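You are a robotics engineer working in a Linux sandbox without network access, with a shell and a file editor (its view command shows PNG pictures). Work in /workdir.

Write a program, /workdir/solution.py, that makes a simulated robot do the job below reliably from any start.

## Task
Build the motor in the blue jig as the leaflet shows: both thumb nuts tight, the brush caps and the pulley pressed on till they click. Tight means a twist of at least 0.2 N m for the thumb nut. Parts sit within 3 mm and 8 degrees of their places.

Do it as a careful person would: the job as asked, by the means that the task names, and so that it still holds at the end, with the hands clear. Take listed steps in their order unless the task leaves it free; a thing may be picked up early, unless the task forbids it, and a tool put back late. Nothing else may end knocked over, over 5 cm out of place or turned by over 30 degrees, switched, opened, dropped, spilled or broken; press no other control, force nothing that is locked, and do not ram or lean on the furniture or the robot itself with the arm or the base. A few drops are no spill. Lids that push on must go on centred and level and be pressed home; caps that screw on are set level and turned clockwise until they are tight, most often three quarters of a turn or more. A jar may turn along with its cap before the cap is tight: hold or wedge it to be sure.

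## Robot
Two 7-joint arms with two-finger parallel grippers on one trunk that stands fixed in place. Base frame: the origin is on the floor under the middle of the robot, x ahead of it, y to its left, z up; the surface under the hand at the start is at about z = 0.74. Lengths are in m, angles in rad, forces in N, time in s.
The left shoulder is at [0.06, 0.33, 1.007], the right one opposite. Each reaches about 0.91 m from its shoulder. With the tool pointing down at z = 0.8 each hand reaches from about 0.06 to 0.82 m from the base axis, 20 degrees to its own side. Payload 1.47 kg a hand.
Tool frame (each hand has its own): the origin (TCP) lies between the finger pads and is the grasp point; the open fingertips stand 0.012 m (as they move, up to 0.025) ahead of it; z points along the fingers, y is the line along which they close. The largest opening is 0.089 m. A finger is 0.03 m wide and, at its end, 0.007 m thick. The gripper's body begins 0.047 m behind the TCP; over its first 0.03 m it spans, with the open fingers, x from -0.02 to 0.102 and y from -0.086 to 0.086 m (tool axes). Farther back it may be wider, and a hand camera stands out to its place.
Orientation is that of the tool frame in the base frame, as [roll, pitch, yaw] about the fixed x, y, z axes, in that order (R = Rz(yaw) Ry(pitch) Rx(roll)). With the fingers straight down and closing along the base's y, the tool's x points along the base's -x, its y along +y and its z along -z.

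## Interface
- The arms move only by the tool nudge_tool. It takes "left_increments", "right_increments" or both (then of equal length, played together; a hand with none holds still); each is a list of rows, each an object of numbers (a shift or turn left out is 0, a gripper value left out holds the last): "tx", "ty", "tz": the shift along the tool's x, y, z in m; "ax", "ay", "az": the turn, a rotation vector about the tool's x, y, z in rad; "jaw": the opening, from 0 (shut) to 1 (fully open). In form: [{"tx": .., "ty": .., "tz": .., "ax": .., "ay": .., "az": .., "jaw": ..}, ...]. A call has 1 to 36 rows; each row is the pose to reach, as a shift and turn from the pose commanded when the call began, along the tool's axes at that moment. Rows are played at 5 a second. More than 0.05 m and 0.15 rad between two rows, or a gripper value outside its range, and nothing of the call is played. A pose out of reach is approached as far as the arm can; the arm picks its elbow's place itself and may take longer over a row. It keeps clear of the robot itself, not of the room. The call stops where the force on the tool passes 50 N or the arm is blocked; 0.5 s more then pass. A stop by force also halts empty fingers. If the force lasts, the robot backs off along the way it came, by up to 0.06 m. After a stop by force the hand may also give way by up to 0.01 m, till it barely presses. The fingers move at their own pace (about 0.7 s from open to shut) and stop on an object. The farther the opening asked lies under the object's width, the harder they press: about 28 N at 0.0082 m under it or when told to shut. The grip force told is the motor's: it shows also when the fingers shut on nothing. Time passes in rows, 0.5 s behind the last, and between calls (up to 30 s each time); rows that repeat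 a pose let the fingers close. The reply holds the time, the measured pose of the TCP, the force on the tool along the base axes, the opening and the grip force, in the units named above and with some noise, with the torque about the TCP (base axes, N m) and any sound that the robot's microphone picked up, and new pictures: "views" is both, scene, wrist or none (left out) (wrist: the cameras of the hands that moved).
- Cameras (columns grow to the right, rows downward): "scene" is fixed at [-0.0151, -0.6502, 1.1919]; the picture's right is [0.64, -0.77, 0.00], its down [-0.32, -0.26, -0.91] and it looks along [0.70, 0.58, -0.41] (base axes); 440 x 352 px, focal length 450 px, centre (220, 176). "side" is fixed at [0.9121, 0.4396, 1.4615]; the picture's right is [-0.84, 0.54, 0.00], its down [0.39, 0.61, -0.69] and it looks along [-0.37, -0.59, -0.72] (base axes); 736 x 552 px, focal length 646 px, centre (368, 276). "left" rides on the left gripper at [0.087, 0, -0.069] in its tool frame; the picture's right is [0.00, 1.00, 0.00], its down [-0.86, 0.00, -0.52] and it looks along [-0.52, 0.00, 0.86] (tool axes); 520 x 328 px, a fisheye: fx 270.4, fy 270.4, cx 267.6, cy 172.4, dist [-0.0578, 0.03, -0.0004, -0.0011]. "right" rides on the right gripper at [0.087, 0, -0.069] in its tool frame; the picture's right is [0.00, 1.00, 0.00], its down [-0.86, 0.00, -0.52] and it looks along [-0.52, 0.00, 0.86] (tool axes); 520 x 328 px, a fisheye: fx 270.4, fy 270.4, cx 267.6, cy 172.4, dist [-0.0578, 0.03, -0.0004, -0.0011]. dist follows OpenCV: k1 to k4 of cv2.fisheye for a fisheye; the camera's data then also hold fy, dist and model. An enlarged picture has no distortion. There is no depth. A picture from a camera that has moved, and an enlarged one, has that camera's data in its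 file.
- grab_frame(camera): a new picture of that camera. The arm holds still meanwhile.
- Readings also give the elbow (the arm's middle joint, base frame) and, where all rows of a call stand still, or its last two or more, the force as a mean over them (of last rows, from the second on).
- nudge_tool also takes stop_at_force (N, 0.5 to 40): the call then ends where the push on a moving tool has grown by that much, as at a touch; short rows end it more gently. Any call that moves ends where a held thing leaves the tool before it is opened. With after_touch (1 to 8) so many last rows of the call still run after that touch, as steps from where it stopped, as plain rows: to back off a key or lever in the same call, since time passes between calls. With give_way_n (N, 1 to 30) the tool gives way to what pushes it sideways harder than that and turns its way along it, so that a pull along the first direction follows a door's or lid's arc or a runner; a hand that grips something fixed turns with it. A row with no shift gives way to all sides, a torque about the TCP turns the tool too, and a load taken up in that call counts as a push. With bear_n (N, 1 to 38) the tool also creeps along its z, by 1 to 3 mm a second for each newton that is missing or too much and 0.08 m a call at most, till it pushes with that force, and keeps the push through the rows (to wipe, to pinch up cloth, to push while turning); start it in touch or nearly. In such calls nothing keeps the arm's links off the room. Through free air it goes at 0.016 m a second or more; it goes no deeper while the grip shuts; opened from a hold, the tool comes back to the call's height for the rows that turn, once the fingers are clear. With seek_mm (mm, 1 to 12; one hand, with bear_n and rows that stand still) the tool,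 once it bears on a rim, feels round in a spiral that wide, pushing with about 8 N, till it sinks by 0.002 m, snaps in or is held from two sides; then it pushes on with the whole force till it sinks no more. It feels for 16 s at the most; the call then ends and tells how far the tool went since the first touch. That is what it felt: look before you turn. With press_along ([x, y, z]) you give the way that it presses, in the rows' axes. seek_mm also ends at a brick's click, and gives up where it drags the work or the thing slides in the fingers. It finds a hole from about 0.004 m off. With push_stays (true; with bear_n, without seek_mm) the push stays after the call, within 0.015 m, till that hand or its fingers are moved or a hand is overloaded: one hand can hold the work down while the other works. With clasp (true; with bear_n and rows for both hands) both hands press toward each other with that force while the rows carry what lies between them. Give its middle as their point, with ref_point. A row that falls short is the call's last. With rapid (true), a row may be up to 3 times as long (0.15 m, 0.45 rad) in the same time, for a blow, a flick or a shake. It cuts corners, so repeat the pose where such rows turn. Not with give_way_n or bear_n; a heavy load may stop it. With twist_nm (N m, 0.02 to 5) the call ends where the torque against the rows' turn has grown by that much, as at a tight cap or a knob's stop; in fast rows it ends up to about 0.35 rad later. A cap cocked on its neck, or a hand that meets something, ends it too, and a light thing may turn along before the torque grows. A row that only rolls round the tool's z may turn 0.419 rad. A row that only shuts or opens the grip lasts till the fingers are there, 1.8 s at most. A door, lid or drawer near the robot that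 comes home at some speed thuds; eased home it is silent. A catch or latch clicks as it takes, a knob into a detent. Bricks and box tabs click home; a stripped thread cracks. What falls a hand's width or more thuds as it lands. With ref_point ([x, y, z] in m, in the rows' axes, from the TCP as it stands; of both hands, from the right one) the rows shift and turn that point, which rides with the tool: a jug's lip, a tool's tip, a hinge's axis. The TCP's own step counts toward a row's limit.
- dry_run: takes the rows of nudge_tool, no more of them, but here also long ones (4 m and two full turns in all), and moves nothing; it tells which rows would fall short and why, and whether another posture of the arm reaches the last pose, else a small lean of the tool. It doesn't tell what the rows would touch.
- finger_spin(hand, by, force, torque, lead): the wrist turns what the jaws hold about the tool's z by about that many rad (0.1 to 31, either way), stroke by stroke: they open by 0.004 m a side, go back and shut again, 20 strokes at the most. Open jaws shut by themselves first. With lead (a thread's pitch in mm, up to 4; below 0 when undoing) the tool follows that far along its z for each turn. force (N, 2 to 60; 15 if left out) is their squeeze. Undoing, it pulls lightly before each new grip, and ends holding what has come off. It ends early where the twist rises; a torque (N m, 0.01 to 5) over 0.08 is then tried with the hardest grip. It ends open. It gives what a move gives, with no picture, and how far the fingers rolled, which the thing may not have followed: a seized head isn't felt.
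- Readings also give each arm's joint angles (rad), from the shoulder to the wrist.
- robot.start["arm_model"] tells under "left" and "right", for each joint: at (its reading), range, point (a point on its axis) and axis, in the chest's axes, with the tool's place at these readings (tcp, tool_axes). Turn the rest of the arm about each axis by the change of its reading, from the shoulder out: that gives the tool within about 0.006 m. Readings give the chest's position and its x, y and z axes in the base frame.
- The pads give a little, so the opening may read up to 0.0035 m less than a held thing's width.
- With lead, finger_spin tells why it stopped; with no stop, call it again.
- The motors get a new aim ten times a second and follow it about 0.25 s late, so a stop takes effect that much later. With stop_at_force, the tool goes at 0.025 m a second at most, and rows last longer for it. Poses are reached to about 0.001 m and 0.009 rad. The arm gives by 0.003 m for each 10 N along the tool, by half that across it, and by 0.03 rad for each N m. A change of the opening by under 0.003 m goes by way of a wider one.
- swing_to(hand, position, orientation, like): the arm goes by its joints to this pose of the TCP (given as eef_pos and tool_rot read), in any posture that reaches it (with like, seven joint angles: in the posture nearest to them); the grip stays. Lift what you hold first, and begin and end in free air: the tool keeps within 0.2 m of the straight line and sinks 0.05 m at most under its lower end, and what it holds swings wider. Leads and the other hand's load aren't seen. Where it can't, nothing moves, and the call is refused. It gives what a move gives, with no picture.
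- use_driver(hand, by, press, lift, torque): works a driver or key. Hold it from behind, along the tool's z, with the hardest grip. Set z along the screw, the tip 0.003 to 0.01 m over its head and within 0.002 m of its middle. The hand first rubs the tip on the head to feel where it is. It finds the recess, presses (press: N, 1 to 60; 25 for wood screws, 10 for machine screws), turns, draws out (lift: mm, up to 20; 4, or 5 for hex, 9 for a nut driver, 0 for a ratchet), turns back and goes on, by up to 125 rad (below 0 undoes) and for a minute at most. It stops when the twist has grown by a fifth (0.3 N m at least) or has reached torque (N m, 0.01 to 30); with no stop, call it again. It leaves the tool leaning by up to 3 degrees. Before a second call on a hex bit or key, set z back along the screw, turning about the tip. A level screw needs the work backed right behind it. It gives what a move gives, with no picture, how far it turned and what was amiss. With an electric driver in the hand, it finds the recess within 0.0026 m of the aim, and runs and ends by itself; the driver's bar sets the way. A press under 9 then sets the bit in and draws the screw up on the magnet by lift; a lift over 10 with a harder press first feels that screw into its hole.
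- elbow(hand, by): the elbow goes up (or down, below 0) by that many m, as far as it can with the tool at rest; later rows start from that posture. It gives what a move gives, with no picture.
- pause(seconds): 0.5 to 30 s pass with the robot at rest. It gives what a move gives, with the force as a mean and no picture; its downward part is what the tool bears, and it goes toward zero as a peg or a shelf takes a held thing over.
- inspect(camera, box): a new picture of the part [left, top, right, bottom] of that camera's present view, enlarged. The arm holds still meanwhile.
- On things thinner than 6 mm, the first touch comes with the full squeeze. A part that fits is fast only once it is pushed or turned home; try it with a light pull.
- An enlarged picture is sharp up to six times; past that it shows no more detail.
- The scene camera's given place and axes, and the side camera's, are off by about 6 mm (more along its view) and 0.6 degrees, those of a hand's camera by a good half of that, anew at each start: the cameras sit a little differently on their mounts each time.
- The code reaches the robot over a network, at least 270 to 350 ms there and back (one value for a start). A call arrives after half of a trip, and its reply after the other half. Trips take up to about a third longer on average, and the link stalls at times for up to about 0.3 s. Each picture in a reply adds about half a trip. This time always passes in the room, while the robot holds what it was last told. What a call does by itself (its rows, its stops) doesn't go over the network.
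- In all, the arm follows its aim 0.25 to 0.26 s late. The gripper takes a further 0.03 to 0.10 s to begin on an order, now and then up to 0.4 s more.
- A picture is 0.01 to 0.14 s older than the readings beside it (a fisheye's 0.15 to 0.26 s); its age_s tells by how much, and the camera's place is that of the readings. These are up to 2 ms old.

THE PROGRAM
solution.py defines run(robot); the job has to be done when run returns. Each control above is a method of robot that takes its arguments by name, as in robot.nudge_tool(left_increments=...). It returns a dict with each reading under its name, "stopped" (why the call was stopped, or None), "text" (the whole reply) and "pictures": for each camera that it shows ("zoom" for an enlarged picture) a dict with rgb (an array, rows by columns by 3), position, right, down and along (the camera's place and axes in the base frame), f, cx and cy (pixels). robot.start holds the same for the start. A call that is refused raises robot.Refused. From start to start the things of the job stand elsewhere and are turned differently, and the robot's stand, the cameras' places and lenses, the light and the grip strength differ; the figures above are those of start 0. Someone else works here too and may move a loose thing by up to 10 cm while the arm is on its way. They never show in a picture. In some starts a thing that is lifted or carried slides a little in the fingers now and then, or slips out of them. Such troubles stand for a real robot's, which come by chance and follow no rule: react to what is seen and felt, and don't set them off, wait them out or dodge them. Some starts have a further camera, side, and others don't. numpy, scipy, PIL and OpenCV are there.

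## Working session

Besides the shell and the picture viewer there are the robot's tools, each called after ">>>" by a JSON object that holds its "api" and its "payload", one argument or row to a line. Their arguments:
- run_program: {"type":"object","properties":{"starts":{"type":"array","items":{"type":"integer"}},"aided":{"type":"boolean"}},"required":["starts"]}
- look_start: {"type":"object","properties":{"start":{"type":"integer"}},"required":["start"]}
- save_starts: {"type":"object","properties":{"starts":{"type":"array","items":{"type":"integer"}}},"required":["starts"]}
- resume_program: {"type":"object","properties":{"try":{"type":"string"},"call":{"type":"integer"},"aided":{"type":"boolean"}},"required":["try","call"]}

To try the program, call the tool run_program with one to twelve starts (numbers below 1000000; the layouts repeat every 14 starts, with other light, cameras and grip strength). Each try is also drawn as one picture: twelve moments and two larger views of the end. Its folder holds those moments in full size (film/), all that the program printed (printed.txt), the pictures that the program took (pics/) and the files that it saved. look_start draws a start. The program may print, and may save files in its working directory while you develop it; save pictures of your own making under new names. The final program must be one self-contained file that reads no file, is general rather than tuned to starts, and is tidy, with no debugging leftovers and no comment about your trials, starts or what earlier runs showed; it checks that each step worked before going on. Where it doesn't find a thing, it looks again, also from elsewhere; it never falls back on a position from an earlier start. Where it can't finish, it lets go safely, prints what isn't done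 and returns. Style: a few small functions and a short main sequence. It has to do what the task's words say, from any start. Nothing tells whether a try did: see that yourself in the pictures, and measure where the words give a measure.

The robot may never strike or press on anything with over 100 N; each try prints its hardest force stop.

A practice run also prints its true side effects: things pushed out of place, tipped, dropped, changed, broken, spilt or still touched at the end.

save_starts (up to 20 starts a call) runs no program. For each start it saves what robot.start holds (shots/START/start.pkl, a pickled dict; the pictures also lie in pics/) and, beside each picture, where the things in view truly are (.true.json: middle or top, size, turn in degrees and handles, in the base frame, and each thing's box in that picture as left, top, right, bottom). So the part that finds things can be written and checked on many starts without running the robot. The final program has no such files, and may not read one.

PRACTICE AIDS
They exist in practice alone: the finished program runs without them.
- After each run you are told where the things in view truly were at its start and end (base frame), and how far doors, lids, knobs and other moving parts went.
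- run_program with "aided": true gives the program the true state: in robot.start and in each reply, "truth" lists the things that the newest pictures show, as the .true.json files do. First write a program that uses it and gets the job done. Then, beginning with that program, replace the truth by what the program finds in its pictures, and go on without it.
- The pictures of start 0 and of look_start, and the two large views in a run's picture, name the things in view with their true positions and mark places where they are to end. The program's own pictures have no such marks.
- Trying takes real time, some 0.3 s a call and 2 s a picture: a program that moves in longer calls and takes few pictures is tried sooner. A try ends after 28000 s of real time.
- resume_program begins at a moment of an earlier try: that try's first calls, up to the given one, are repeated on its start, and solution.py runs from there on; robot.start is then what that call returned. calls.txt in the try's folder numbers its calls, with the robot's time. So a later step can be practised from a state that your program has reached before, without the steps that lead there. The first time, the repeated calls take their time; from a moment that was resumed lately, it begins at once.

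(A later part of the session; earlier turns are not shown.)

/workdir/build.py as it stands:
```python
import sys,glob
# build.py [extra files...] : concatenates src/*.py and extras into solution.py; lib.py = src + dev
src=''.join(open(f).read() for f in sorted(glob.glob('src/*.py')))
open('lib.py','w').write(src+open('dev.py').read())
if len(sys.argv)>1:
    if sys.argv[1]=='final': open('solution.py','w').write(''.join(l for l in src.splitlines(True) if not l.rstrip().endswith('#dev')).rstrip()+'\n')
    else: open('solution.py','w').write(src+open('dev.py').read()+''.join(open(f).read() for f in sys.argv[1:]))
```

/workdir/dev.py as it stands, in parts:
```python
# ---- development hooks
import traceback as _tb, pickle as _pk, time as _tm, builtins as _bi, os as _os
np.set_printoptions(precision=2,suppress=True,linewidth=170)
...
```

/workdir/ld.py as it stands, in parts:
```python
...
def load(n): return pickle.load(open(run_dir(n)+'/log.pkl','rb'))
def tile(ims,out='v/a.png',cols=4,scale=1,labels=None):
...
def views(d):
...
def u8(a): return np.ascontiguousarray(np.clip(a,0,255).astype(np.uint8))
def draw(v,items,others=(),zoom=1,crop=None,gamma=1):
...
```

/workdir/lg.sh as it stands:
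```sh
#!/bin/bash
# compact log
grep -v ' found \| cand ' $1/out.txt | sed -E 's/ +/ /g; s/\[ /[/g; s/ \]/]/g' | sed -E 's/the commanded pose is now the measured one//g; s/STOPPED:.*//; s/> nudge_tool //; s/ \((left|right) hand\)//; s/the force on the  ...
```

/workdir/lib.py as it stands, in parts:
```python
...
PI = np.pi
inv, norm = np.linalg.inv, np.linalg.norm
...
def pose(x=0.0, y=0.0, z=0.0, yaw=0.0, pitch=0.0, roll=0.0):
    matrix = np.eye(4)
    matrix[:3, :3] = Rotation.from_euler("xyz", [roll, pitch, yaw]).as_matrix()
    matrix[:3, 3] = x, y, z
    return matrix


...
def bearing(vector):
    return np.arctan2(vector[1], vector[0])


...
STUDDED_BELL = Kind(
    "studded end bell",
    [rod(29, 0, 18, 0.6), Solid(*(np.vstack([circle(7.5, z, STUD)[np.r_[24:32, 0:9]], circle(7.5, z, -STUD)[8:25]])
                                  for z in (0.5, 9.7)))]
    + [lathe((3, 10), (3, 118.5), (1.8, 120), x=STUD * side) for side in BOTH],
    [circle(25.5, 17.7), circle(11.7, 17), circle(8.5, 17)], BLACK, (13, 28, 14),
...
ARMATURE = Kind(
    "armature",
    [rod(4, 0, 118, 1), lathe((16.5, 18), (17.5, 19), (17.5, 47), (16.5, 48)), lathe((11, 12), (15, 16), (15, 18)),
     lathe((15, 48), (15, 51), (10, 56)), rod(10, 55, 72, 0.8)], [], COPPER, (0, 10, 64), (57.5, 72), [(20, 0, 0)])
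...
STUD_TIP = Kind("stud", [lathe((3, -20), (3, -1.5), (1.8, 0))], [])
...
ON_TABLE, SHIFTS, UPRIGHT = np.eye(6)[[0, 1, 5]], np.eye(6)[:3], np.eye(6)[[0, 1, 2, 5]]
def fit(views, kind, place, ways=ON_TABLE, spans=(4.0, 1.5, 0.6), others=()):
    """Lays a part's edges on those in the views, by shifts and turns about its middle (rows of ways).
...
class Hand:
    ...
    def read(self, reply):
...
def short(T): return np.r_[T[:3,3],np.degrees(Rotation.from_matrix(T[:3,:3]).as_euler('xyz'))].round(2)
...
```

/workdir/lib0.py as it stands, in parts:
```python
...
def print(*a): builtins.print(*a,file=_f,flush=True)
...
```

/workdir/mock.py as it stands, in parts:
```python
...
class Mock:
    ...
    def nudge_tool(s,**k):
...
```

View /workdir/runs/012_start26/film.png

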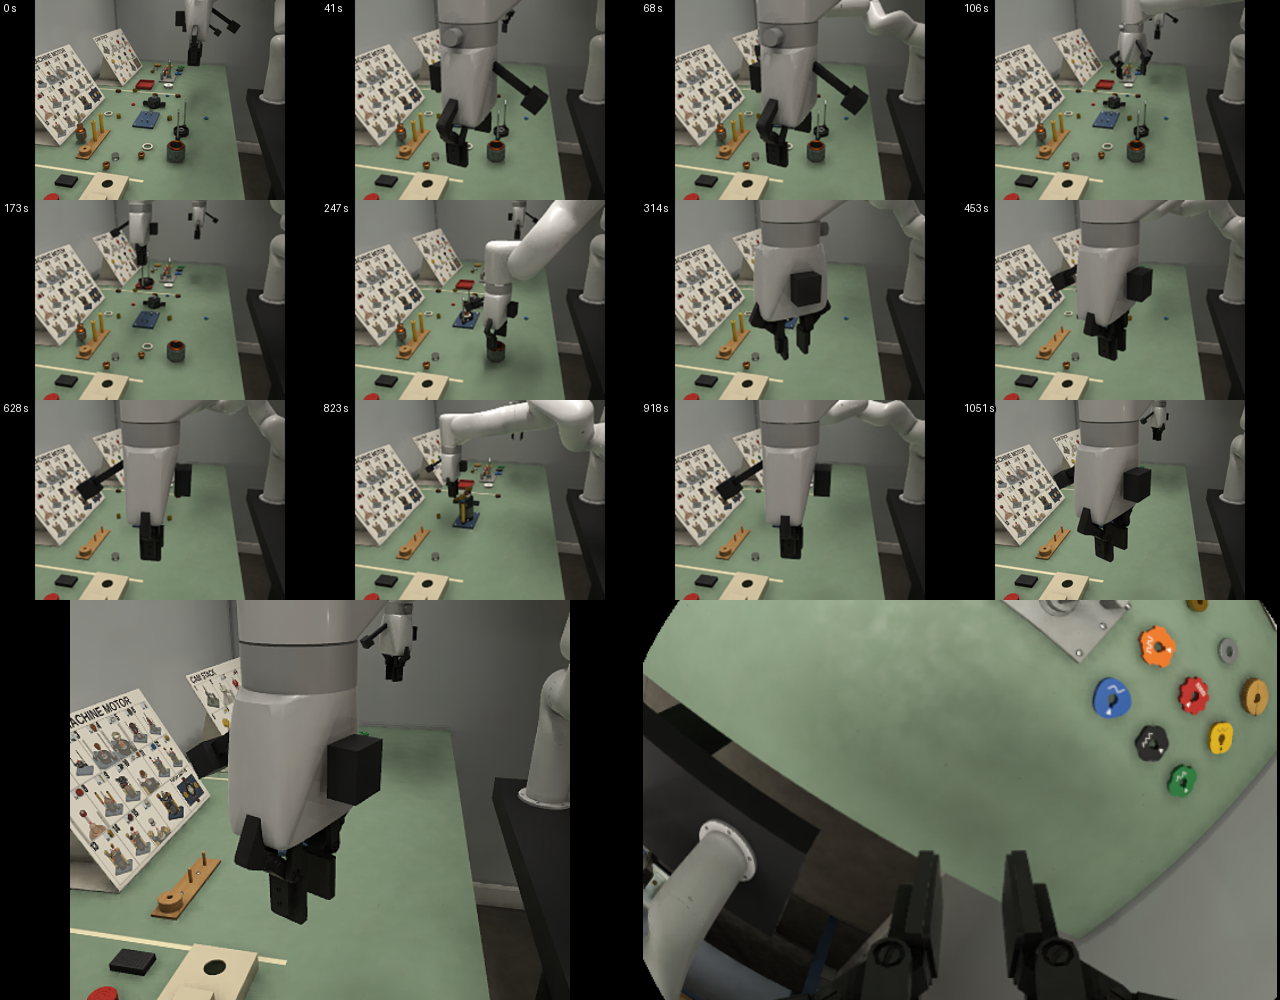

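```bash
cd /workdir; bash lg.sh runs/012_start24 | sed -n '11,75p' | cut -c1-130
```

```text
[195 c89 v38] down -0.1 [0.26 0.14] [-0.8 0. 2.5]
[201 c92 v39] motor 0.9 [0.43 -0.96 0.07]
[201 c92 v39] sits 0.89 [0.02 0.03 0.01] z 0.87 0.22
[201 c92 v39] STEP bronze bush right 0.8 grip [0. 36.26 0. 0.] from [376. 32. 740. 0. 0. 45.] to [615. -194. 758. 0. 0. 60.] real 
[206 c93 v39] cramped [2.95 -0.65 -2.05 2.15 -0.8 0.84 0.62]
[218 c97 v40] sight 0.98 [0.52 0.13 0. 0. 0. 0.]
[221 c98 v40] at [-0.51 -0.49 -0.37 0.44 0. 0.02]
[222 c100 v41] held 21.7 0.99 [0.25 0.15 -0.57 -0.4 -0.03 0.]
[229 c103 v42] load 0.99 [-0.03 0.06 0. -0. 0. -0.] slid 0.99 [-0.05 0.05 0.11 0.06 0.43 0.]
[232 c104 v42] TROUBLE the bronze bush slipped out of the fingers
[247 c112 v46] missing ['bronze bush']
[254 c114 v47] motor 0.89 [0.46 -0.51 -0.01]
[254 c114 v47] STEP bronze bush right 8.7 grip [-3.33 40.42 -30. 0.] from [793. -129. 740. 0. 0. 45.] to [614. -194. 758. 0. 0. 0.
[261 c116 v48] sight 1.0 [0.52 0.2 0. 0. 0. 0.]
[263 c117 v48] at [0.42 0.26 0.46 0.07 0.08 -0.18]
[265 c119 v49] held 22.0 0.97 [-0.99 0.26 -1.12 0.03 0.16 0.19]
[272 c122 v50] load 0.97 [-0.01 0. 0. -0. 0. -0.] slid 0.97 [-0.22 -0.01 -0.22 -0.03 0.54 -0.]
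[276 c124 v50] ["row 4: F
[276 c124 v50] down 17.5 [-0.05 -0.44] [0.5 -0.4 0.5]
[294 c125 v50] ['went: [0.0022, 0.0005, -0.0002]'] 
[294 c125 v50] seek 17.1 [0.2 2.3 6.6]
[297 c126 v50] cramped [1. 0.13 -0.76 2.23 -0.14 0.31 0.39]
[305 c130 v51] load 0.99 [-0.24 0.02 0. 0. 0. 0.] slid 0.99 [-0.48 -0. 0.37 -0.09 1.27 -0.]
[309 c132 v51] ["row 4: F
[309 c132 v51] down 17.2 [0.5 -0.52] [0.7 0. -0.9]
[327 c133 v51] ['went: [0.0005, -0.0029, -0.0002]'] 
[327 c133 v51] seek 17.0 [-0.5 -0.2 9.3]
[330 c134 v51] cramped [0.54 0.1 -0.29 2.22 -0.28 0.34 0.49]
[338 c138 v52] load 0.99 [-0.01 -0.02 0. -0. 0. -0.] slid 0.98 [-0.13 -0.05 0.61 -0.1 1.08 -0.]
[343 c140 v52] ["row 4: F
[343 c140 v52] down 16.9 [0.2 1.06] [0.3 0.4 1.5]
[360 c141 v52] ['went: [-0.0012, -0.0029, -0.0008]'] 
[360 c141 v52] seek 16.1 [2.6 0.1 8.]
[360 c141 v52] TROUBLE the bronze bush does not go in
[364 c142 v52] cramped [0.68 -0.24 -0.18 2.61 -0.09 0.26 0.04]
[372 c146 v53] load 0.92 [-0.21 -0. 0. 0. 0. -0.] slid 0.96 [-0.39 -0.11 1.72 -0.37 2.08 -0.01]
[377 c148 v53] down -1.8 [0.71 0.29] [0.4 0.1 0.8]
[395 c157 v57] missing []
[399 c159 v58] motor 0.9 [-1.25 -0.17 0.34]
[399 c159 v58] STEP bronze bush right 0.77 grip [0. 36.26 0. 0.] from [468. -99. 740. 0. 0. 30.] to [614. -196. 758. 0. 0. 60.] re
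[406 c161 v59] sight 0.98 [1.45 -0.18 0. 0. 0. 0.]
[409 c162 v59] at [0.6 0.46 0.13 -0.21 0.17 -0.14]
[410 c164 v60] held 21.6 0.99 [-0.72 0.23 -0.07 -0.26 -0.14 -0.15]
[416 c167 v61] load 0.99 [-0.08 -0.02 0. -0. 0. -0.] slid 0.99 [-0.25 0.04 -0.05 0.17 0.42 0.]
[421 c169 v61] ["row 5: F
[421 c169 v61] down 17.1 [-0.13 -0.46] [-0.3 -1.4 0.6]
[439 c170 v61] ['went: [-0.0001, -0.0031, 0.0]'] 
[439 c170 v61] seek 17.1 [3.2 0. 7.5]
[441 c172 v62] load 0.99 [-1.16 0.03 -0.01 -0. 0. -0.] slid 0.99 [-0.29 0.1 0.82 0.35 0.14 0.]
[446 c174 v62] ["row 4: F
[446 c174 v62] down 16.31 [0.47 0.71] [0.8 0.8 0.4]
[464 c175 v62] ['went: [0.0004, -0.0036, -0.0001]'] 
[464 c175 v62] seek 16.21 [0.2 1.2 8.4]
[467 c177 v63] load 0.94 [-1.74 0.17 -0.01 -0. 0. 0.] slid 0.99 [-0.19 0.02 1.56 0.07 0.33 0.]
[472 c179 v63] ["row 4: F
[472 c179 v63] down 16.16 [0.79 -0.7] [-0.8 0. 1.1]
[489 c180 v63] ['went: [0.0007, -0.0035, -0.0002]'] 
[489 c180 v63] seek 16.06 [-1.4 0.6 8.5]
[489 c180 v63] TROUBLE the bronze bush does not go in
[493 c181 v63] cramped [0.98 0.04 -0.47 2.12 0.02 1. -0.3]
[501 c185 v64] load 0.94 [-1.93 -0.09 0. -0. 0. -0.] slid 0.98 [-0.35 0.03 1.77 0.26 0.23 -0.]
[506 c187 v64] down -0.47 [1.18 -0.26] [-1.2 -0.5 4.1]
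[524 c196 v68] missing []
[528 c198 v69] motor 0.93 [0.01 -0.47 -0.06]
[528 c198 v69] STEP bronze bush right 0.77 grip [0. 36.26 0. 0.] from [468. -99. 740. 0. 0. 30.] to [614. -195. 758. 0. 0. 60.] re
```

```bash
cd /workdir; bash lg.sh runs/012_start21 | grep -A14 -m1 'STEP armature' | cut -c1-190; grep 'armature' runs/012_start21/out.txt | grep 'cand\|found' | head -20 | cut -c1-130
```

```text
[312 c136 v52] STEP armature left 3.29 grip [-16.67 58.68 -70. 180.] from [740. 196. 757. -33. 90. 0.] to [321. 115. 757. 30. 90. 0.] real 376
[327 c138 v52] cramped [2.94 -1.1 -2.39 1.09 -1.07 1.06 1.25]
[338 c142 v53] sight 0.69 [0. -0.42 -2.14 -0.05 0. 0.]
[342 c143 v53] at [0.31 -0.04 0.56 0.13 -0. -0.11]
[345 c145 v53] TROUBLE the fingers did not get the armature
[360 c153 v57] missing ['armature']
[368 c155 v58] motor 0.84 [1.1 0.08 -0.59]
[368 c155 v58] STEP armature left 3.7 grip [16.67 58.68 70. 180.] from [735. 198. 757. -151. -90. 0.] to [342. 34. 757. -120. -90. 0.] real 429
[384 c158 v59] sight 0.57 [-0. 5.25 -0.5 4.41 0. 0.]
[387 c159 v59] at [0.33 -0.1 -1.37 0.19 -0.11 0.28]
[390 c161 v59] TROUBLE the fingers did not get the armature
[403 c169 v63] missing ['armature']
[411 c171 v64] motor 0.8 [0.78 0.6 -0.2]
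[411 c171 v64] STEP armature left 6.26 grip [-16.67 58.68 -70. 180.] from [738. 194. 757. -33. 90. 0.] to [321. 115. 757. 30. 90. 0.] real 473
[425 c174 v65] sight 0.68 [0. 0.07 -1.86 -0.52 0. 0.]
[156 c80 v35]    cand armature 0.36 0.64 [740.42 195.77 755.63 -33.41  90.     0.  ]
[156 c80 v35]    cand armature 0.29 0.57 [794.98 235.17 754.2  141.32  90.     0.  ]
[156 c80 v35]    cand armature 0.22 0.34 [681.24 202.47 754.5   64.35  90.     0.  ]
[156 c80 v35] found armature 0.5 [740.42 195.77 757.35 -33.41  90.     0.  ]
[360 c153 v57]    cand armature 0.69 0.57 [735.36 197.95 755.92 -29.09  90.     0.  ]
[360 c153 v57]    cand armature 0.37 0.0 [ 500.   -152.84  757.35   -0.     90.      0.  ]
[360 c153 v57]    cand armature 0.34 0.0 [ 498.   -194.84  757.35   -0.     90.      0.  ]
[360 c153 v57]    cand armature 0.23 0.48 [800.97 226.05 750.49 157.03  90.     0.  ]
[360 c153 v57] found armature 0.52 [735.36 197.95 757.35 -29.09  90.     0.  ]
[403 c169 v63]    cand armature 0.63 0.64 [737.72 193.57 754.81 -32.65  90.     0.  ]
[403 c169 v63]    cand armature 0.31 0.0 [ 530.   -184.84  757.35   -0.     90.      0.  ]
[403 c169 v63]    cand armature 0.29 0.0 [ 514.   -136.84  757.35   -0.     90.      0.  ]
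[403 c169 v63]    cand armature 0.25 0.47 [788.67 239.56 750.99 134.06  90.     0.  ]
[403 c169 v63]    cand armature 0.21 0.0 [ 498.   -176.84  757.35   -0.     90.      0.  ]
[403 c169 v63] found armature 0.57 [737.72 193.57 757.35 -32.65  90.     0.  ]
[447 c185 v69]    cand armature 0.69 0.59 [736.97 194.83 752.76 -29.43  90.     0.  ]
[447 c185 v69]    cand armature 0.4 0.0 [ 500.   -152.84  757.35   -0.     90.      0.  ]
[447 c185 v69]    cand armature 0.34 0.0 [ 498.   -194.84  757.35   -0.     90.      0.  ]
[447 c185 v69]    cand armature 0.24 0.52 [796.69 232.02 746.89 143.18  90.     0.  ]
[447 c185 v69] found armature 0.54 [736.97 194.83 757.35 -29.43  90.     0.  ]
```

```bash
cd /workdir; cat > t.py <<'E'
from ld import *; from lib import *
V=views('runs/012_start21')
T=pose(740.42,195.77,757.35,0,PI/2,np.radians(-33.41))
v=V[53]
P,s=fit([v],ARMATURE,T,ON_TABLE,(5,1.2,.5)); print(s,short(P),v.size, short(v.tool))
tile([u8(v.rgb),draw(v,[(ARMATURE,P)]),u8(V[59].rgb),u8(V[55].rgb)],cols=2)
E
OMP_NUM_THREADS=1 python3 t.py 2>&1 | grep -v -i 'gimbal\|def short'; grep -n 'c14[345] ' runs/012_start21/out.txt | cut -c1-300; sed -n 143,147p runs/012_start21/calls.txt
```

```text
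0.6883561643835616 [738.87 194.22 757.35 -33.47  90.     0.  ] [520 520] [ 789.5   229.7   811.8  -179.92  -19.97   33.54]
115:[342 c143 v53]   at [ 0.31 -0.04  0.56  0.13 -0.   -0.11]
116:[345 c145 v53] TROUBLE the fingers did not get the armature
143 342.2 s nudge_tool
144 343.7 s nudge_tool
145 345.5 s nudge_tool
146 351.7 s nudge_tool
147 352.1 s grab_frame
```

View /workdir/v/a.png

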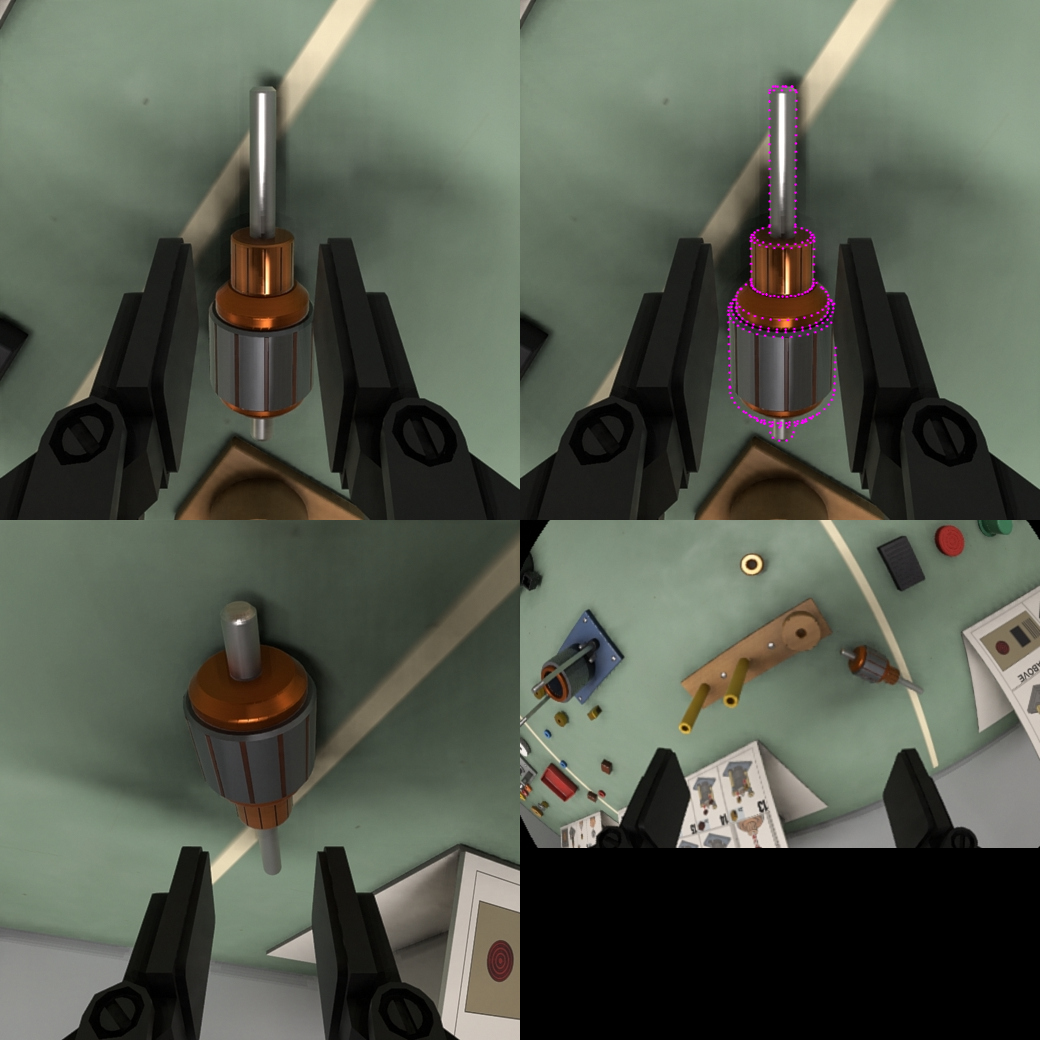

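```bash
cd /workdir; sed -i 's/^import traceback as _tb, pickle as _pk, time as _tm, builtins as _bi, os as _os/import traceback as _tb, pickle as _pk, time as _tm, builtins as _bi, os as _os, warnings as _wa\n_wa.filterwarnings("ignore",message="Gimbal")/' dev.py; python3 build.py; cat > t.py <<'E'
from ld import *; from lib import *
d='runs/012_start14'
V=views(d); S=pickle.load(open(d+'/state99.pkl','rb')); J=S['jig']; M=S['motor']
ims=[]
for n in (39,43,47,48,52,56,61,66,71,82):
    v=V[n]
    P,s=fit([v],STUDDED_BELL,M,ON_TABLE,(5,1.5))
    tips=[fit([v],STUD_TIP,P@pose(46*k,0,120),SHIFTS[:2],(4,1.2,.5)) for k in (-1,1)]
    a,b=[(inv(J)@t[0])[:2,3] for t in tips]
    print(n,round(s,2),short(inv(J)@P)[[0,1,5]],'tips',((a+b)/2).round(2),round(np.degrees(bearing(b-a)),2),round(norm(b-a),2),[round(t[1],2) for t in tips],'cam',(inv(P)@v.camera)[:3,3].round())
    if n in(47,71): ims.append(draw(v,[(STUDDED_BELL,P)],gamma=.6))
tile(ims,cols=2)
E
OMP_NUM_THREADS=1 python3 t.py
```

```text
39 0.8 [ 1.42 -0.08 -0.19] tips [ 1.24 -0.5 ] -0.25 91.84 [np.float64(0.69), np.float64(0.82)] cam [ 10. -56. 266.]
43 0.86 [1.14 0.59 0.59] tips [ 1.65 -0.06] -0.05 92.08 [np.float64(0.8), np.float64(0.84)] cam [ 55. -24. 268.]
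47 0.81 [ 1.44 -0.11  0.84] tips [ 1.53 -0.88] -0.05 92.03 [np.float64(0.75), np.float64(0.8)] cam [ 45. -32. 267.]
48 0.85 [ 0.79 -0.59 -0.24] tips [ 0.69 -0.75] -0.06 92.04 [np.float64(0.81), np.float64(0.88)] cam [-46. -34. 266.]
52 0.63 [ 0.6  -0.59 -0.25] tips [ 0.58 -0.93] 0.18 92.11 [np.float64(0.81), np.float64(0.87)] cam [-48. -30. 266.]
56 0.66 [ 0.76 -0.63 -0.39] tips [ 0.59 -0.96] -0.1 92.05 [np.float64(0.84), np.float64(0.9)] cam [-52. -29. 266.]
61 0.65 [ 0.76 -1.07 -0.16] tips [ 0.77 -1.29] 0.07 91.93 [np.float64(0.79), np.float64(0.9)] cam [ -7. -58. 267.]
66 0.6 [ 0.53 -0.41  0.05] tips [ 1.06 -0.9 ] -0.52 92.14 [np.float64(0.77), np.float64(0.78)] cam [ 55. -19. 266.]
71 0.56 [ 1.11 -0.42  0.38] tips [ 1.02 -0.45] 0.34 92.27 [np.float64(0.82), np.float64(0.82)] cam [ 55. -17. 266.]
82 0.57 [ 0.1   0.57 -0.84] tips [-0.01  0.94] -0.5 91.72 [np.float64(0.81), np.float64(0.83)] cam [ 17.  53. 267.]
```

View /workdir/v/a.png

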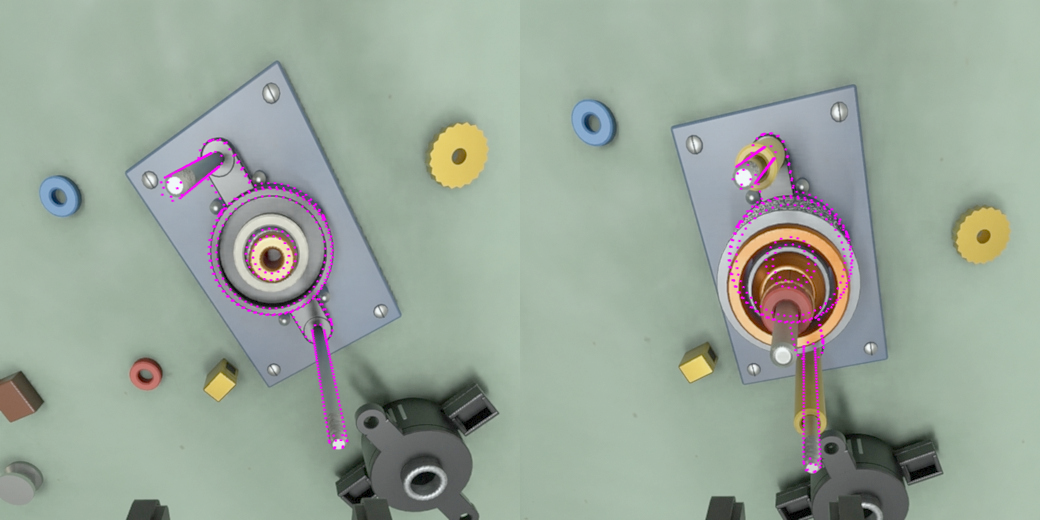

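```bash
cd /workdir; bash lg.sh runs/012_start26 | grep -A22 'c295 .*STEP' | cut -c1-130 | sed -n '1p;8,22p'; cat > solution.py <<'E'
import numpy as np, time
from scipy.spatial.transform import Rotation as R
def run(robot):
    S={'r':robot.start}
    H='left' if robot.start['left_grip_force']>5 else 'right'
    f=open('out.txt','a')
    def log(*a): print(*a,file=f,flush=True)
    def go(rows,**k):
        S['r']=r=robot.nudge_tool(**{H+'_increments':rows},**k); return r
    def st(): r=S['r']; return 't%.0f T%s F%s g%.1f w%.1f hd%.2f j%.2f p%s'%(r['time'],r[H+'_torque'],r[H+'_wrist_force'],r[H+'_grip_force'],1000*r[H+'_gripper_width'],head(),r[H+'_joint angles'][6],(1000*(np.array(r[H+'_eef_pos'])-P0)).round(1))
    def rot(): return R.from_euler('xyz',S['r'][H+'_tool_rot'])
    def head(): x=rot().as_matrix()[:,0]; return np.arctan2(x[1],x[0])
    side=1 if H=='left' else -1
    P0=np.array(robot.start[H+'_eef_pos'])-[.00055,.0001,.0005]
    OPEN=33/88.7
    log(H,st())
    def to(heading,dz=0,dx=0):
        w=side*S['r'][H+'_joint angles'][6]
        turn=(heading-head()+np.pi/2)%np.pi-np.pi/2
        if w+turn<-1.2: turn+=np.pi
        if w+turn>2.8: turn-=np.pi
        Rt=R.from_euler('xyz',[np.pi,0,head()+turn])
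        d=rot().inv().apply(P0+[0,0,dz]+Rt.apply([dx,0,0])-np.array(S['r'][H+'_eef_pos']))
        n=int(abs(turn)/.4)+1
        rows=[dict(jaw=OPEN)]+[dict(az=-turn*k/n) for k in range(1,n+1)]
        rows+=[dict(az=-turn,tx=d[0],ty=d[1],tz=d[2])]
        go(rows)
    def trial(thr,heading,step=.1,n=7,dz=0,dx=0,impact=False):
        to(heading+step*n/2,dz,dx)
        rows=([] if impact else [dict(jaw=0)])+[dict(az=step*k,jaw=0,tx=dx*(np.cos(step*k)-1),ty=dx*np.sin(step*k)) for k in range(1,n+1)]
        r=go(rows,twist_nm=thr)
        log('   ',round(thr,3),str(r['stopped'])[:17],st())
        return bool(r['stopped'])
    def bis(name,*a,**k):
        lo,hi=.14,.32
        for _ in range(4):
            m=(lo+hi)/2
            if trial(m,*a,**k): lo=m
            else: hi=m
        log(name,round(lo,3),round(hi,3))
    to(0.5)
    for _ in range(3): go([dict(jaw=OPEN)]); log('open',st())
    go([dict(jaw=0)]); log('shut',st())
    for _ in range(10): go([dict(az=.05)]); log('step',st())
    for _ in range(2): go([dict(az=0)]); log('rest',st())
    bis('heading 0',0)
    bis('heading 90',np.pi/2)
    bis('heading 45',np.pi/4)
    bis('fast',np.pi/2,step=.41,n=4)
    bis('slow',np.pi/2,step=.02,n=18)
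    bis('deep',np.pi/2,dz=-.006)
    bis('shallow',np.pi/2,dz=.009)
    bis('impact',np.pi/2,step=.14,n=8,impact=True)
    bis('edge',np.pi/2,dx=.015,step=.06)
    to(0)
    r=S['r']=robot.finger_spin(hand=H,by=2,force=60,torque=0.3,lead=1); log(r['text'][-300:],st())
E
```

```text
(no output)
```

>>> {"api": "resume_program", "payload": {
  "try": "012_start26",
  "call": 325
}}

```text
start 26: the program ran to its end; ended at 996 s after 91 calls; force stops 0; side effects: none; picture: runs/013_start26/film.png
truly, at the start (base frame, m): studded end bell middle [0.463, 0.077, 0.8], turned -99.0 degrees; bronze bush middle [0.567, 0.25, 0.749], turned 70.0 degrees; bronze bush middle [0.655, 0.318, 0.749], turned -92.0 degrees; oil ring middle [0.562, 0.193, 0.744], turned -11.0 degrees; oil ring middle [0.788, -0.011, 0.744], turned -141.0 degrees; field ring middle [0.461, 0.229, 0.766], turned -61.0 degrees; armature middle [0.794, 0.208, 0.799], turned -87.0 degrees; stud sleeve middle [0.749, 0.197, 0.785], turned -90.0 degrees; stud sleeve middle [0.749, 0.139, 0.785], turned -90.0 degrees; thrust collar middle [0.715, -0.129, 0.744], turned 141.0 degrees; top end bell middle [0.615, -0.135, 0.764], turned -90.0 degrees; thick washer middle [0.375, -0.059, 0.744], turned -35.0 degrees; brush cartridge middle [0.522, -0.016, 0.75], turned -51.0 degrees; thick washer middle [0.576, -0.267, 0.744], turned 126.0 degrees; brush cartridge middle [0.734, 0.01, 0.75], turned 106.0 degrees; thumb nut middle [0.756, -0.291, 0.747], turned 40.0 degrees
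truly, at the end (base frame, m): studded end bell middle [0.614, 0.005, 0.81], turned -91.0 degrees; bronze bush middle [0.614, 0.005, 0.767], turned 22.0 degrees; bronze bush middle [0.614, 0.005, 0.856], turned -113.0 degrees; oil ring middle [0.614, 0.006, 0.764], turned -41.0 degrees; oil ring middle [0.615, 0.005, 0.851], turned -141.0 degrees; field ring middle [0.614, 0.005, 0.788], turned -107.0 degrees; armature middle [0.614, 0.005, 0.819], turned -147.0 degrees; stud sleeve middle [0.613, -0.04, 0.799], turned -121.0 degrees; stud sleeve middle [0.615, 0.051, 0.799], turned -121.0 degrees; thrust collar middle [0.614, 0.005, 0.836], turned 157.0 degrees; top end bell middle [0.615, 0.005, 0.832], turned 89.0 degrees; thick washer middle [0.614, -0.041, 0.851], turned -52.0 degrees; brush cartridge middle [0.522, -0.016, 0.75], turned -51.0 degrees; thick washer middle [0.615, 0.051, 0.851], turned 154.0 degrees; brush cartridge middle [0.734, 0.01, 0.75], turned 106.0 degrees; thumb nut middle [0.615, 0.051, 0.862], turned 135.0 degrees
```

```bash
cd /workdir; cut -c1-150 runs/013_start26/out.txt | sed -E 's/, / /g; s/stopped in //; s/ +/ /g; s/ p\[.*//'
```

```text
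right t778 T[0.04 0.02 -0.07] F[-0.7 -0.6 0.3] g22.4 w25.5 hd0.77 j-0.10
open t782 T[0.04 0.04 0.01] F[0.1 -0.6 -0.2] g0.0 w32.0 hd0.50 j0.15
open t783 T[-0.02 0.01 0.01] F[0.3 -1.2 0.8] g0.0 w32.0 hd0.50 j0.15
open t784 T[0.03 0.01 -0.03] F[-1.0 0.2 -0.8] g0.1 w32.0 hd0.50 j0.15
shut t785 T[0.02 -0.02 0.02] F[0.0 0.2 -0.2] g23.1 w25.3 hd0.50 j0.15
step t786 T[0.01 0.05 0.09] F[-2.4 -2.5 0.9] g22.9 w25.3 hd0.45 j0.20
step t787 T[-0.02 0.0 0.1] F[-1.0 -0.5 -0.7] g22.0 w25.3 hd0.41 j0.24
step t788 T[0.0 0.06 0.07] F[0.0 -0.1 0.0] g22.5 w25.3 hd0.35 j0.29
step t789 T[0.01 0.01 0.12] F[-1.2 -0.6 -0.6] g23.4 w25.3 hd0.31 j0.34
step t790 T[0.0 0.0 0.09] F[-0.6 0.6 0.6] g23.3 w25.3 hd0.26 j0.38
step t791 T[0.0 0.0 0.11] F[0.0 -0.3 0.0] g23.0 w25.3 hd0.21 j0.43
step t792 T[0.02 0.02 0.12] F[-0.8 1.0 0.8] g23.1 w25.3 hd0.16 j0.47
step t793 T[-0.02 -0.03 0.18] F[0.0 -0.5 0.4] g23.2 w25.3 hd0.10 j0.53
step t794 T[0.01 -0.01 0.09] F[0.6 -0.7 -0.4] g23.5 w25.3 hd0.06 j0.57
step t795 T[-0.02 -0.01 0.12] F[0.2 0.1 -0.7] g23.1 w25.3 hd0.01 j0.61
rest t796 T[0.01 -0.02 0.07] F[-1.2 0.4 0.8] g22.9 w25.3 hd0.01 j0.62
rest t798 T[0.01 -0.01 0.04] F[-1.1 -0.5 -0.5] g22.9 w25.3 hd0.01 j0.62
 0.23 None t803 T[-0.01 0.02 0.15] F[-1.1 -2.4 0.9] g22.6 w25.6 hd-0.35 j0.95
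 0.185 row 3 t807 T[-0.02 -0.03 -0.07] F[0.0 1.3 -0.2] g22.7 w25.5 hd0.30 j0.34
 0.208 None t812 T[0.05 -0.02 0.12] F[0.0 -0.1 -1.1] g22.7 w25.6 hd-0.35 j0.95
 0.196 row 4 t816 T[0.02 -0.05 -0.08] F[0.2 0.4 1.0] g23.1 w25.7 hd0.19 j0.45
heading 0 0.196 0.208
 0.23 None t822 T[0.0 0.02 0.17] F[-0.5 -0.4 0.3] g22.6 w25.4 hd1.22 j-0.53
 0.185 row 3 t826 T[0.0 0.0 -0.08] F[-2.2 -1.5 0.2] g23.0 w25.4 hd1.85 j-1.11
 0.208 None t831 T[-0.02 0.0 0.14] F[0.5 -0.3 -0.2] g23.1 w25.2 hd1.23 j-0.53
 0.196 row 4 t835 T[0.02 0.03 -0.11] F[-0.6 0.0 1.2] g22.7 w25.2 hd1.72 j-0.99
heading 90 0.196 0.208
 0.23 None t841 T[-0.02 0.0 0.11] F[-0.5 -1.4 0.4] g22.5 w25.5 hd0.44 j0.21
 0.185 row 6 t846 T[-0.01 -0.02 -0.14] F[-0.9 0.2 -0.9] g22.5 w25.7 hd0.76 j-0.09
 0.208 None t852 T[-0.01 -0.04 0.08] F[0.7 -0.5 -0.1] g23.0 w25.7 hd0.44 j0.20
 0.196 row 8 t857 T[0.02 -0.01 -0.09] F[-0.3 0.2 -1.1] g22.7 w25.5 hd0.58 j0.08
heading 45 0.196 0.208
 0.23 None t862 T[-0.05 -0.01 0.14] F[0.6 -0.2 0.3] g22.5 w25.5 hd0.75 j-0.09
 0.185 row 3 t867 T[-0.06 0.04 -0.11] F[-1.9 -2.1 0.8] g22.8 w25.8 hd2.03 j-1.29
 0.208 row 4 t870 T[-0.01 -0.06 -0.01] F[-1.4 -0.6 0.2] g22.8 w25.1 hd2.08 j-1.34
 0.219 row 5 t875 T[-0.04 0.03 -0.07] F[-1.7 -0.5 0.4] g22.7 w25.6 hd1.06 j-0.38
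fast 0.219 0.23
 0.23 None t884 T[-0.01 -0.03 0.09] F[0.4 -0.8 0.9] g22.6 w25.4 hd1.39 j-0.70
 0.185 row 8 t889 T[-0.02 0.0 -0.09] F[-0.1 -0.7 0.2] g22.6 w25.3 hd1.65 j-0.94
 0.208 None t898 T[0.03 0.0 0.1] F[-0.2 0.5 -0.5] g22.6 w25.8 hd1.40 j-0.70
 0.196 row 14 t906 T[0.02 0.0 -0.06] F[0.2 0.6 0.5] g22.8 w25.9 hd1.52 j-0.82
slow 0.196 0.208
 0.23 None t911 T[-0.01 -0.01 0.07] F[-1.3 1.1 0.1] g22.8 w25.2 hd1.23 j-0.55
 0.185 row 4 t915 T[0.02 -0.01 -0.1] F[-1.6 0.1 -1.1] g22.5 w25.2 hd1.69 j-0.97
 0.208 row 5 t919 T[0.05 0.02 -0.09] F[-1.8 -0.8 -0.5] g22.8 w25.1 hd1.66 j-0.95
 0.219 None t924 T[0.01 0.0 0.07] F[0.3 0.1 0.4] g22.6 w25.3 hd1.23 j-0.54
deep 0.208 0.219
 0.23 None t929 T[0.01 -0.01 0.01] F[-0.4 0.5 0.1] g16.9 w0.0 hd1.22 j-0.53
 0.185 None t934 T[0.03 0.02 -0.03] F[0.3 0.0 -0.5] g18.7 w0.1 hd1.22 j-0.54
 0.163 None t939 T[-0.01 -0.03 -0.01] F[-0.4 -1.2 2.2] g18.3 w0.1 hd1.22 j-0.54
 0.151 None t944 T[-0.01 0.04 -0.01] F[-1.8 -0.7 3.1] g16.9 w0.0 hd1.22 j-0.53
shallow 0.14 0.151
 0.23 None t950 T[-0.02 0.01 0.13] F[0.1 0.0 0.2] g22.5 w25.4 hd1.02 j-0.35
 0.185 row 3 t953 T[-0.01 0.03 -0.06] F[-2.0 -0.2 -0.1] g23.1 w25.7 hd1.99 j-1.26
 0.208 None t958 T[-0.01 -0.02 0.11] F[-0.1 -0.1 -0.6] g23.1 w25.0 hd1.02 j-0.35
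 0.196 row 3 t962 T[0.0 0.0 -0.07] F[-1.0 -0.3 0.7] g23.2 w25.4 hd1.96 j-1.23
impact 0.196 0.208
 0.23 None t967 T[0.08 0.03 0.12] F[-0.7 2.8 0.0] g22.6 w25.1 hd1.37 j-0.67
 0.185 row 4 t971 T[-0.05 0.05 -0.1] F[-0.9 -0.2 -0.7] g22.8 w25.5 hd1.69 j-0.96
 0.208 None t977 T[0.09 0.05 0.08] F[0.3 1.0 0.1] g23.0 w25.3 hd1.38 j-0.67
 0.196 None t984 T[0.07 0.04 0.1] F[-0.4 3.4 0.5] g23.0 w24.6 hd1.35 j-0.65
edge 0.185 0.196
0.0]
right_gripper_width: 0.0387
right_grip_force: 0.0
right_joint angles: [0.784 0.836 -0.319 1.087 0.253 1.255 2.487]
right_elbow: [0.2489 -0.1653 1.167]
chest position: [-0.0 -0.0002 1.0071]
chest axes: [[1.0 0.0 0.0] [0.0 1.0 0.0] [0.0 0.0 1.0]]
fingers rolled: 2.007
strokes: 2 t996 T[0.02 0.01 0.0] F[-0.6 -0.9 -0.3] g0.0 w38.7 hd-2.00 j2.49
```

```bash
cd /workdir; python3 - <<'E'
s=open('solution.py').read()
s=s[:s.index('    to(0.5)\n')]
s=s.replace("def trial(thr,heading,step=.1,n=7,dz=0,dx=0,impact=False):","def trial(thr,heading,step=.1,n=7,dz=0,dx=0,impact=False,**kw):").replace("r=go(rows,twist_nm=thr)","r=go(rows,twist_nm=thr,**kw)").replace("        log('   ',round(thr,3),str(r['stopped'])[:17],st())\n","        S['l']=S.get('l','')+' %.3f:%s'%(thr,str(r['stopped'])[11:17])\n").replace("log(name,round(lo,3),round(hi,3))","log(name,round(lo,3),round(hi,3),S.pop('l'),nut())")
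s=s.replace("if w+turn<-1.2: turn+=np.pi","if w+turn<-0.34: turn+=np.pi")
s+='''    def nut():
        r=robot.grab_frame(camera=H)
        T=r['truth']
        if not S.get('p'): S['p']=1; log(str(T)[:100],[t for t in (T if isinstance(T,list) else T.get('things',T.items())) if 'nut' in str(t)][:2])
        try: return [(t.get('turn',t.get('turn_deg')),t.get('middle')) for t in T if 'nut' in str(t) or 'studded' in str(t)]
        except Exception as e: return str(e)
    log('start',nut())
    to(0.5); log('open',nut())
    for _ in range(2): trial(1,np.pi/2); log('slow slip',nut())
    for _ in range(2): trial(1,np.pi/2,n=25); log('long slow slip',nut())
    S.pop('l')
    bis('deep11',np.pi/2,dz=-.011)
    bis('deep11 fast',np.pi/2,dz=-.011,step=.41,n=6)
    bis('deep6 fast',np.pi/2,dz=-.006,step=.41,n=6)
    bis('deep11 mid',np.pi/2,dz=-.011,step=.25,n=10)
    try: bis('deep11 rapid',np.pi/2,dz=-.011,step=1.2,n=2,rapid=True)
    except robot.Refused as e: log(str(e))
    for thr in (.02,.03,.045):
        to(2); r=go([dict(az=0)]+[dict(az=.41*k) for k in range(1,6)],twist_nm=thr); log('air fast',thr,r['stopped'])
    to(2); r=go([dict(az=0)]+[dict(az=.1*k) for k in range(1,12)],twist_nm=.02); log('air slow',r['stopped'])
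    to(-1); r=go([dict(jaw=0)]+[dict(az=-.05*k) for k in range(1,8)],twist_nm=.12); log('undo .12',r['stopped'],st(),nut())
    for k in range(6): r=go([dict(az=-.1)]); log('undo',st(),nut())
    for k in range(10): r=go([dict(az=.1)]); log('redo',st(),nut())
'''
open('solution.py','w').write(s)
E
cat shots/0/pics/*right*.true.json 2>/dev/null | head -c 500
```

```text
{"time_s": 0.0, "things": [{"name": "studded end bell", "centre": [0.621, 0.004, 0.8], "size": [0.108, 0.058, 0.12], "yaw": 106.0, "tilt": 0, "foot_top_z": [0.74, 0.86], "box": [432, 146, 522, 224]}, {"name": "bronze bush", "centre": [0.52, 0.153, 0.749], "size": [0.022, 0.022, 0.018], "yaw": 7.0, "tilt": 0, "foot_top_z": [0.74, 0.758], "box": [521, 112, 535, 128]}, {"name": "bronze bush", "centre": [0.482, 0.066, 0.749], "size": [0.022, 0.022, 0.018], "yaw": 126.0, "tilt": 0, "foot_top_z": [0.7
```

>>> {"api": "resume_program", "payload": {
  "try": "012_start26",
  "call": 325,
  "aided": true
}}

```text
start 26: the program ran to its end; ended at 953 s after 96 calls; force stops 0; side effects: mo nut0 is still touched; picture: runs/014_start26/film.png
truly, at the start (base frame, m): studded end bell middle [0.463, 0.077, 0.8], turned -99.0 degrees; bronze bush middle [0.567, 0.25, 0.749], turned 70.0 degrees; bronze bush middle [0.655, 0.318, 0.749], turned -92.0 degrees; oil ring middle [0.562, 0.193, 0.744], turned -11.0 degrees; oil ring middle [0.788, -0.011, 0.744], turned -141.0 degrees; field ring middle [0.461, 0.229, 0.766], turned -61.0 degrees; armature middle [0.794, 0.208, 0.799], turned -87.0 degrees; stud sleeve middle [0.749, 0.197, 0.785], turned -90.0 degrees; stud sleeve middle [0.749, 0.139, 0.785], turned -90.0 degrees; thrust collar middle [0.715, -0.129, 0.744], turned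 141.0 degrees; top end bell middle [0.615, -0.135, 0.764], turned -90.0 degrees; thick washer middle [0.375, -0.059, 0.744], turned -35.0 degrees; brush cartridge middle [0.522, -0.016, 0.75], turned -51.0 degrees; thick washer middle [0.576, -0.267, 0.744], turned 126.0 degrees; brush cartridge middle [0.734, 0.01, 0.75], turned 106.0 degrees; thumb nut middle [0.756, -0.291, 0.747], turned 40.0 degrees
truly, at the end (base frame, m): studded end bell middle [0.614, 0.006, 0.81], turned -91.0 degrees; bronze bush middle [0.615, 0.005, 0.856], turned -111.0 degrees; oil ring middle [0.615, 0.005, 0.851], turned -145.0 degrees; field ring middle [0.614, 0.006, 0.788], turned -107.0 degrees; armature middle [0.615, 0.006, 0.819], turned -147.0 degrees; stud sleeve middle [0.613, -0.04, 0.799], turned -121.0 degrees; stud sleeve middle [0.615, 0.051, 0.799], turned -122.0 degrees; top end bell middle [0.615, 0.005, 0.832], turned 89.0 degrees; thick washer middle [0.614, -0.04, 0.851], turned -52.0 degrees; brush cartridge middle [0.522, -0.016, 0.75], turned -51.0 degrees; thick washer middle [0.615, 0.051, 0.851], turned 154.0 degrees; brush cartridge middle [0.734, 0.01, 0.75], turned 106.0 degrees; thumb nut middle [0.615, 0.052, 0.862], turned 156.0 degrees; brush cap middle [0.522, -0.267, 0.747], turned 115.0 degrees; thumb nut middle [0.613, -0.04, 0.862], turned -17.0 degrees; brush cap middle [0.841, -0.27, 0.747], turned -109.0 degrees
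```

```bash
cd /workdir; sed -E 's/, / /g; s/stopped in //; s/ +/ /g; s/ p\[[^]]*\]//; s/\[\(None.*//' runs/014_start26/out.txt | cut -c1-520
```

```text
right t778 T[0.04 0.02 -0.07] F[-0.7 -0.6 0.3] g22.4 w25.5 hd0.77 j-0.10
[{'name': 'studded end bell' 'centre': [0.614 0.006 0.81] 'size': [0.108 0.058 0.12] 'yaw': - [{'name': 'thumb nut' 'centre': [0.615 0.052 0.863] 'size': [0.026 0.026 0.015] 'yaw': -157.0 'tilt': 0 'foot_top_z': [0.855 0.87]} {'name': 'thumb nut' 'centre': [0.613 -0.04 0.862] 'size': [0.026 0.026 0.015] 'yaw': -17.0 'tilt': 0 'foot_top_z': [0.855 0.87]}]
start 
open 
slow slip 
slow slip 
long slow slip 
long slow slip 
deep11 0.196 0.208 0.230: 0.185:row 4 0.208: 0.196:row 4 
deep11 fast 0.208 0.219 0.230: 0.185:row 3 0.208:row 7 0.219: 
deep6 fast 0.208 0.219 0.230: 0.185:row 3 0.208:row 4 0.219: 
deep11 mid 0.208 0.219 0.230: 0.185:row 3 0.208:row 11 0.219: 
row 2 steps farther than a row can; nothing moved
air fast 0.02 None
air fast 0.03 None
air fast 0.045 None
air slow None
undo .12 row 4 (right hand): the torque grew by the amount asked; the commanded pose is now the measured one t928 T[-0.03 0.0 -0.05] F[0.1 -0.2 0.2] g22.5 w25.6 hd2.17 j-1.43 
undo t929 T[-0.03 0.01 -0.13] F[-1.7 -0.7 0.7] g22.8 w25.6 hd2.27 j-1.52 
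undo t931 T[-0.01 0.03 -0.13] F[-0.2 -0.8 1.3] g23.2 w25.6 hd2.37 j-1.62 
undo t932 T[-0.04 0.04 -0.14] F[-0.1 -0.4 0.1] g23.6 w25.6 hd2.47 j-1.71 
undo t934 T[-0.04 0.0 -0.11] F[-0.1 -0.7 -0.2] g22.6 w25.3 hd2.57 j-1.80 
undo t935 T[0.0 0.07 -0.14] F[-2.2 -0.6 -0.2] g23.0 w25.3 hd2.67 j-1.90 
undo t937 T[-0.02 -0.01 -0.05] F[-0.1 -0.9 0.0] g22.9 w25.3 hd2.77 j-1.99 
redo t938 T[-0.01 0.03 0.08] F[2.3 0.8 0.0] g22.8 w25.6 hd2.68 j-1.91 
redo t940 T[0.01 0.01 0.12] F[-0.3 0.6 1.1] g22.6 w25.6 hd2.58 j-1.81 
redo t941 T[-0.03 0.0 0.13] F[-0.6 0.9 0.6] g23.2 w25.6 hd2.48 j-1.72 
redo t943 T[-0.03 0.0 0.17] F[-1.0 0.7 -0.6] g22.9 w25.6 hd2.38 j-1.63 
redo t944 T[-0.02 0.04 0.14] F[0.5 -0.7 0.1] g22.7 w25.6 hd2.28 j-1.53 
redo t946 T[0.0 0.02 0.12] F[-0.1 0.6 -1.1] g22.9 w25.6 hd2.18 j-1.44 
redo t947 T[0.03 -0.02 0.1] F[1.3 0.5 -0.5] g22.5 w25.3 hd2.08 j-1.34 
redo t949 T[0.0 -0.02 0.11] F[0.0 0.0 0.0] g22.8 w25.8 hd1.97 j-1.25 
redo t950 T[0.02 0.0 0.11] F[0.2 1.2 -0.6] g22.6 w25.8 hd1.88 j-1.16 
redo t953 T[0.0 0.02 0.07] F[-0.5 -1.8 0.7] g22.2 w25.1 hd1.78 j-1.06 
```

```bash
cd /workdir; python3 - <<'E'
s=open('solution.py').read()
s=s[:s.index('    def nut():\n')]
s+='''    def nut():
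        return [t['yaw'] for t in robot.grab_frame(camera=H)['truth'] if 'nut' in t['name'] and t['centre'][1]>0]
    def tz(): return S['r'][H+'_torque'][2]
    log('start',nut())
    to(0.5,-.006); log('open',nut())
    go([dict(jaw=0)])
    for k in range(12): go([dict(az=.1)]); log('step',round(np.degrees(head()),1),tz(),nut())
    for k in range(2): S['r']=robot.pause(seconds=3); log('pause',tz(),nut())
    to(0.5,-.006); log('open',nut())
    for _ in range(3): trial(1,np.pi/2,dz=-.006); log('slow slip',tz(),nut())
    for _ in range(3): trial(1,np.pi/2,n=25,dz=-.006); log('long slow slip',tz(),nut())
    for _ in range(4): trial(1,np.pi/2,n=6,step=.41,dz=-.006); log('fast slip',tz(),nut())
    to(0.5,-.006); log('open',nut())
    S['r']=robot.pause(seconds=10); log('pause',nut())
    for _ in range(3): trial(.185,np.pi/2,dz=-.006); log('stop .185',tz(),nut())
    for _ in range(2):
        to(0,-.006); r=S['r']=robot.finger_spin(hand=H,by=6,force=60,torque=0.3,lead=1); log(r['text'][-120:].replace('\\n',' '),nut())
    to(-1,-.006); go([dict(jaw=0)])
    for k in range(6): go([dict(az=-.1)]); log('undo',tz(),nut())
    to(0)
'''
open('solution.py','w').write(s)
E
```

```text
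(no output)
```

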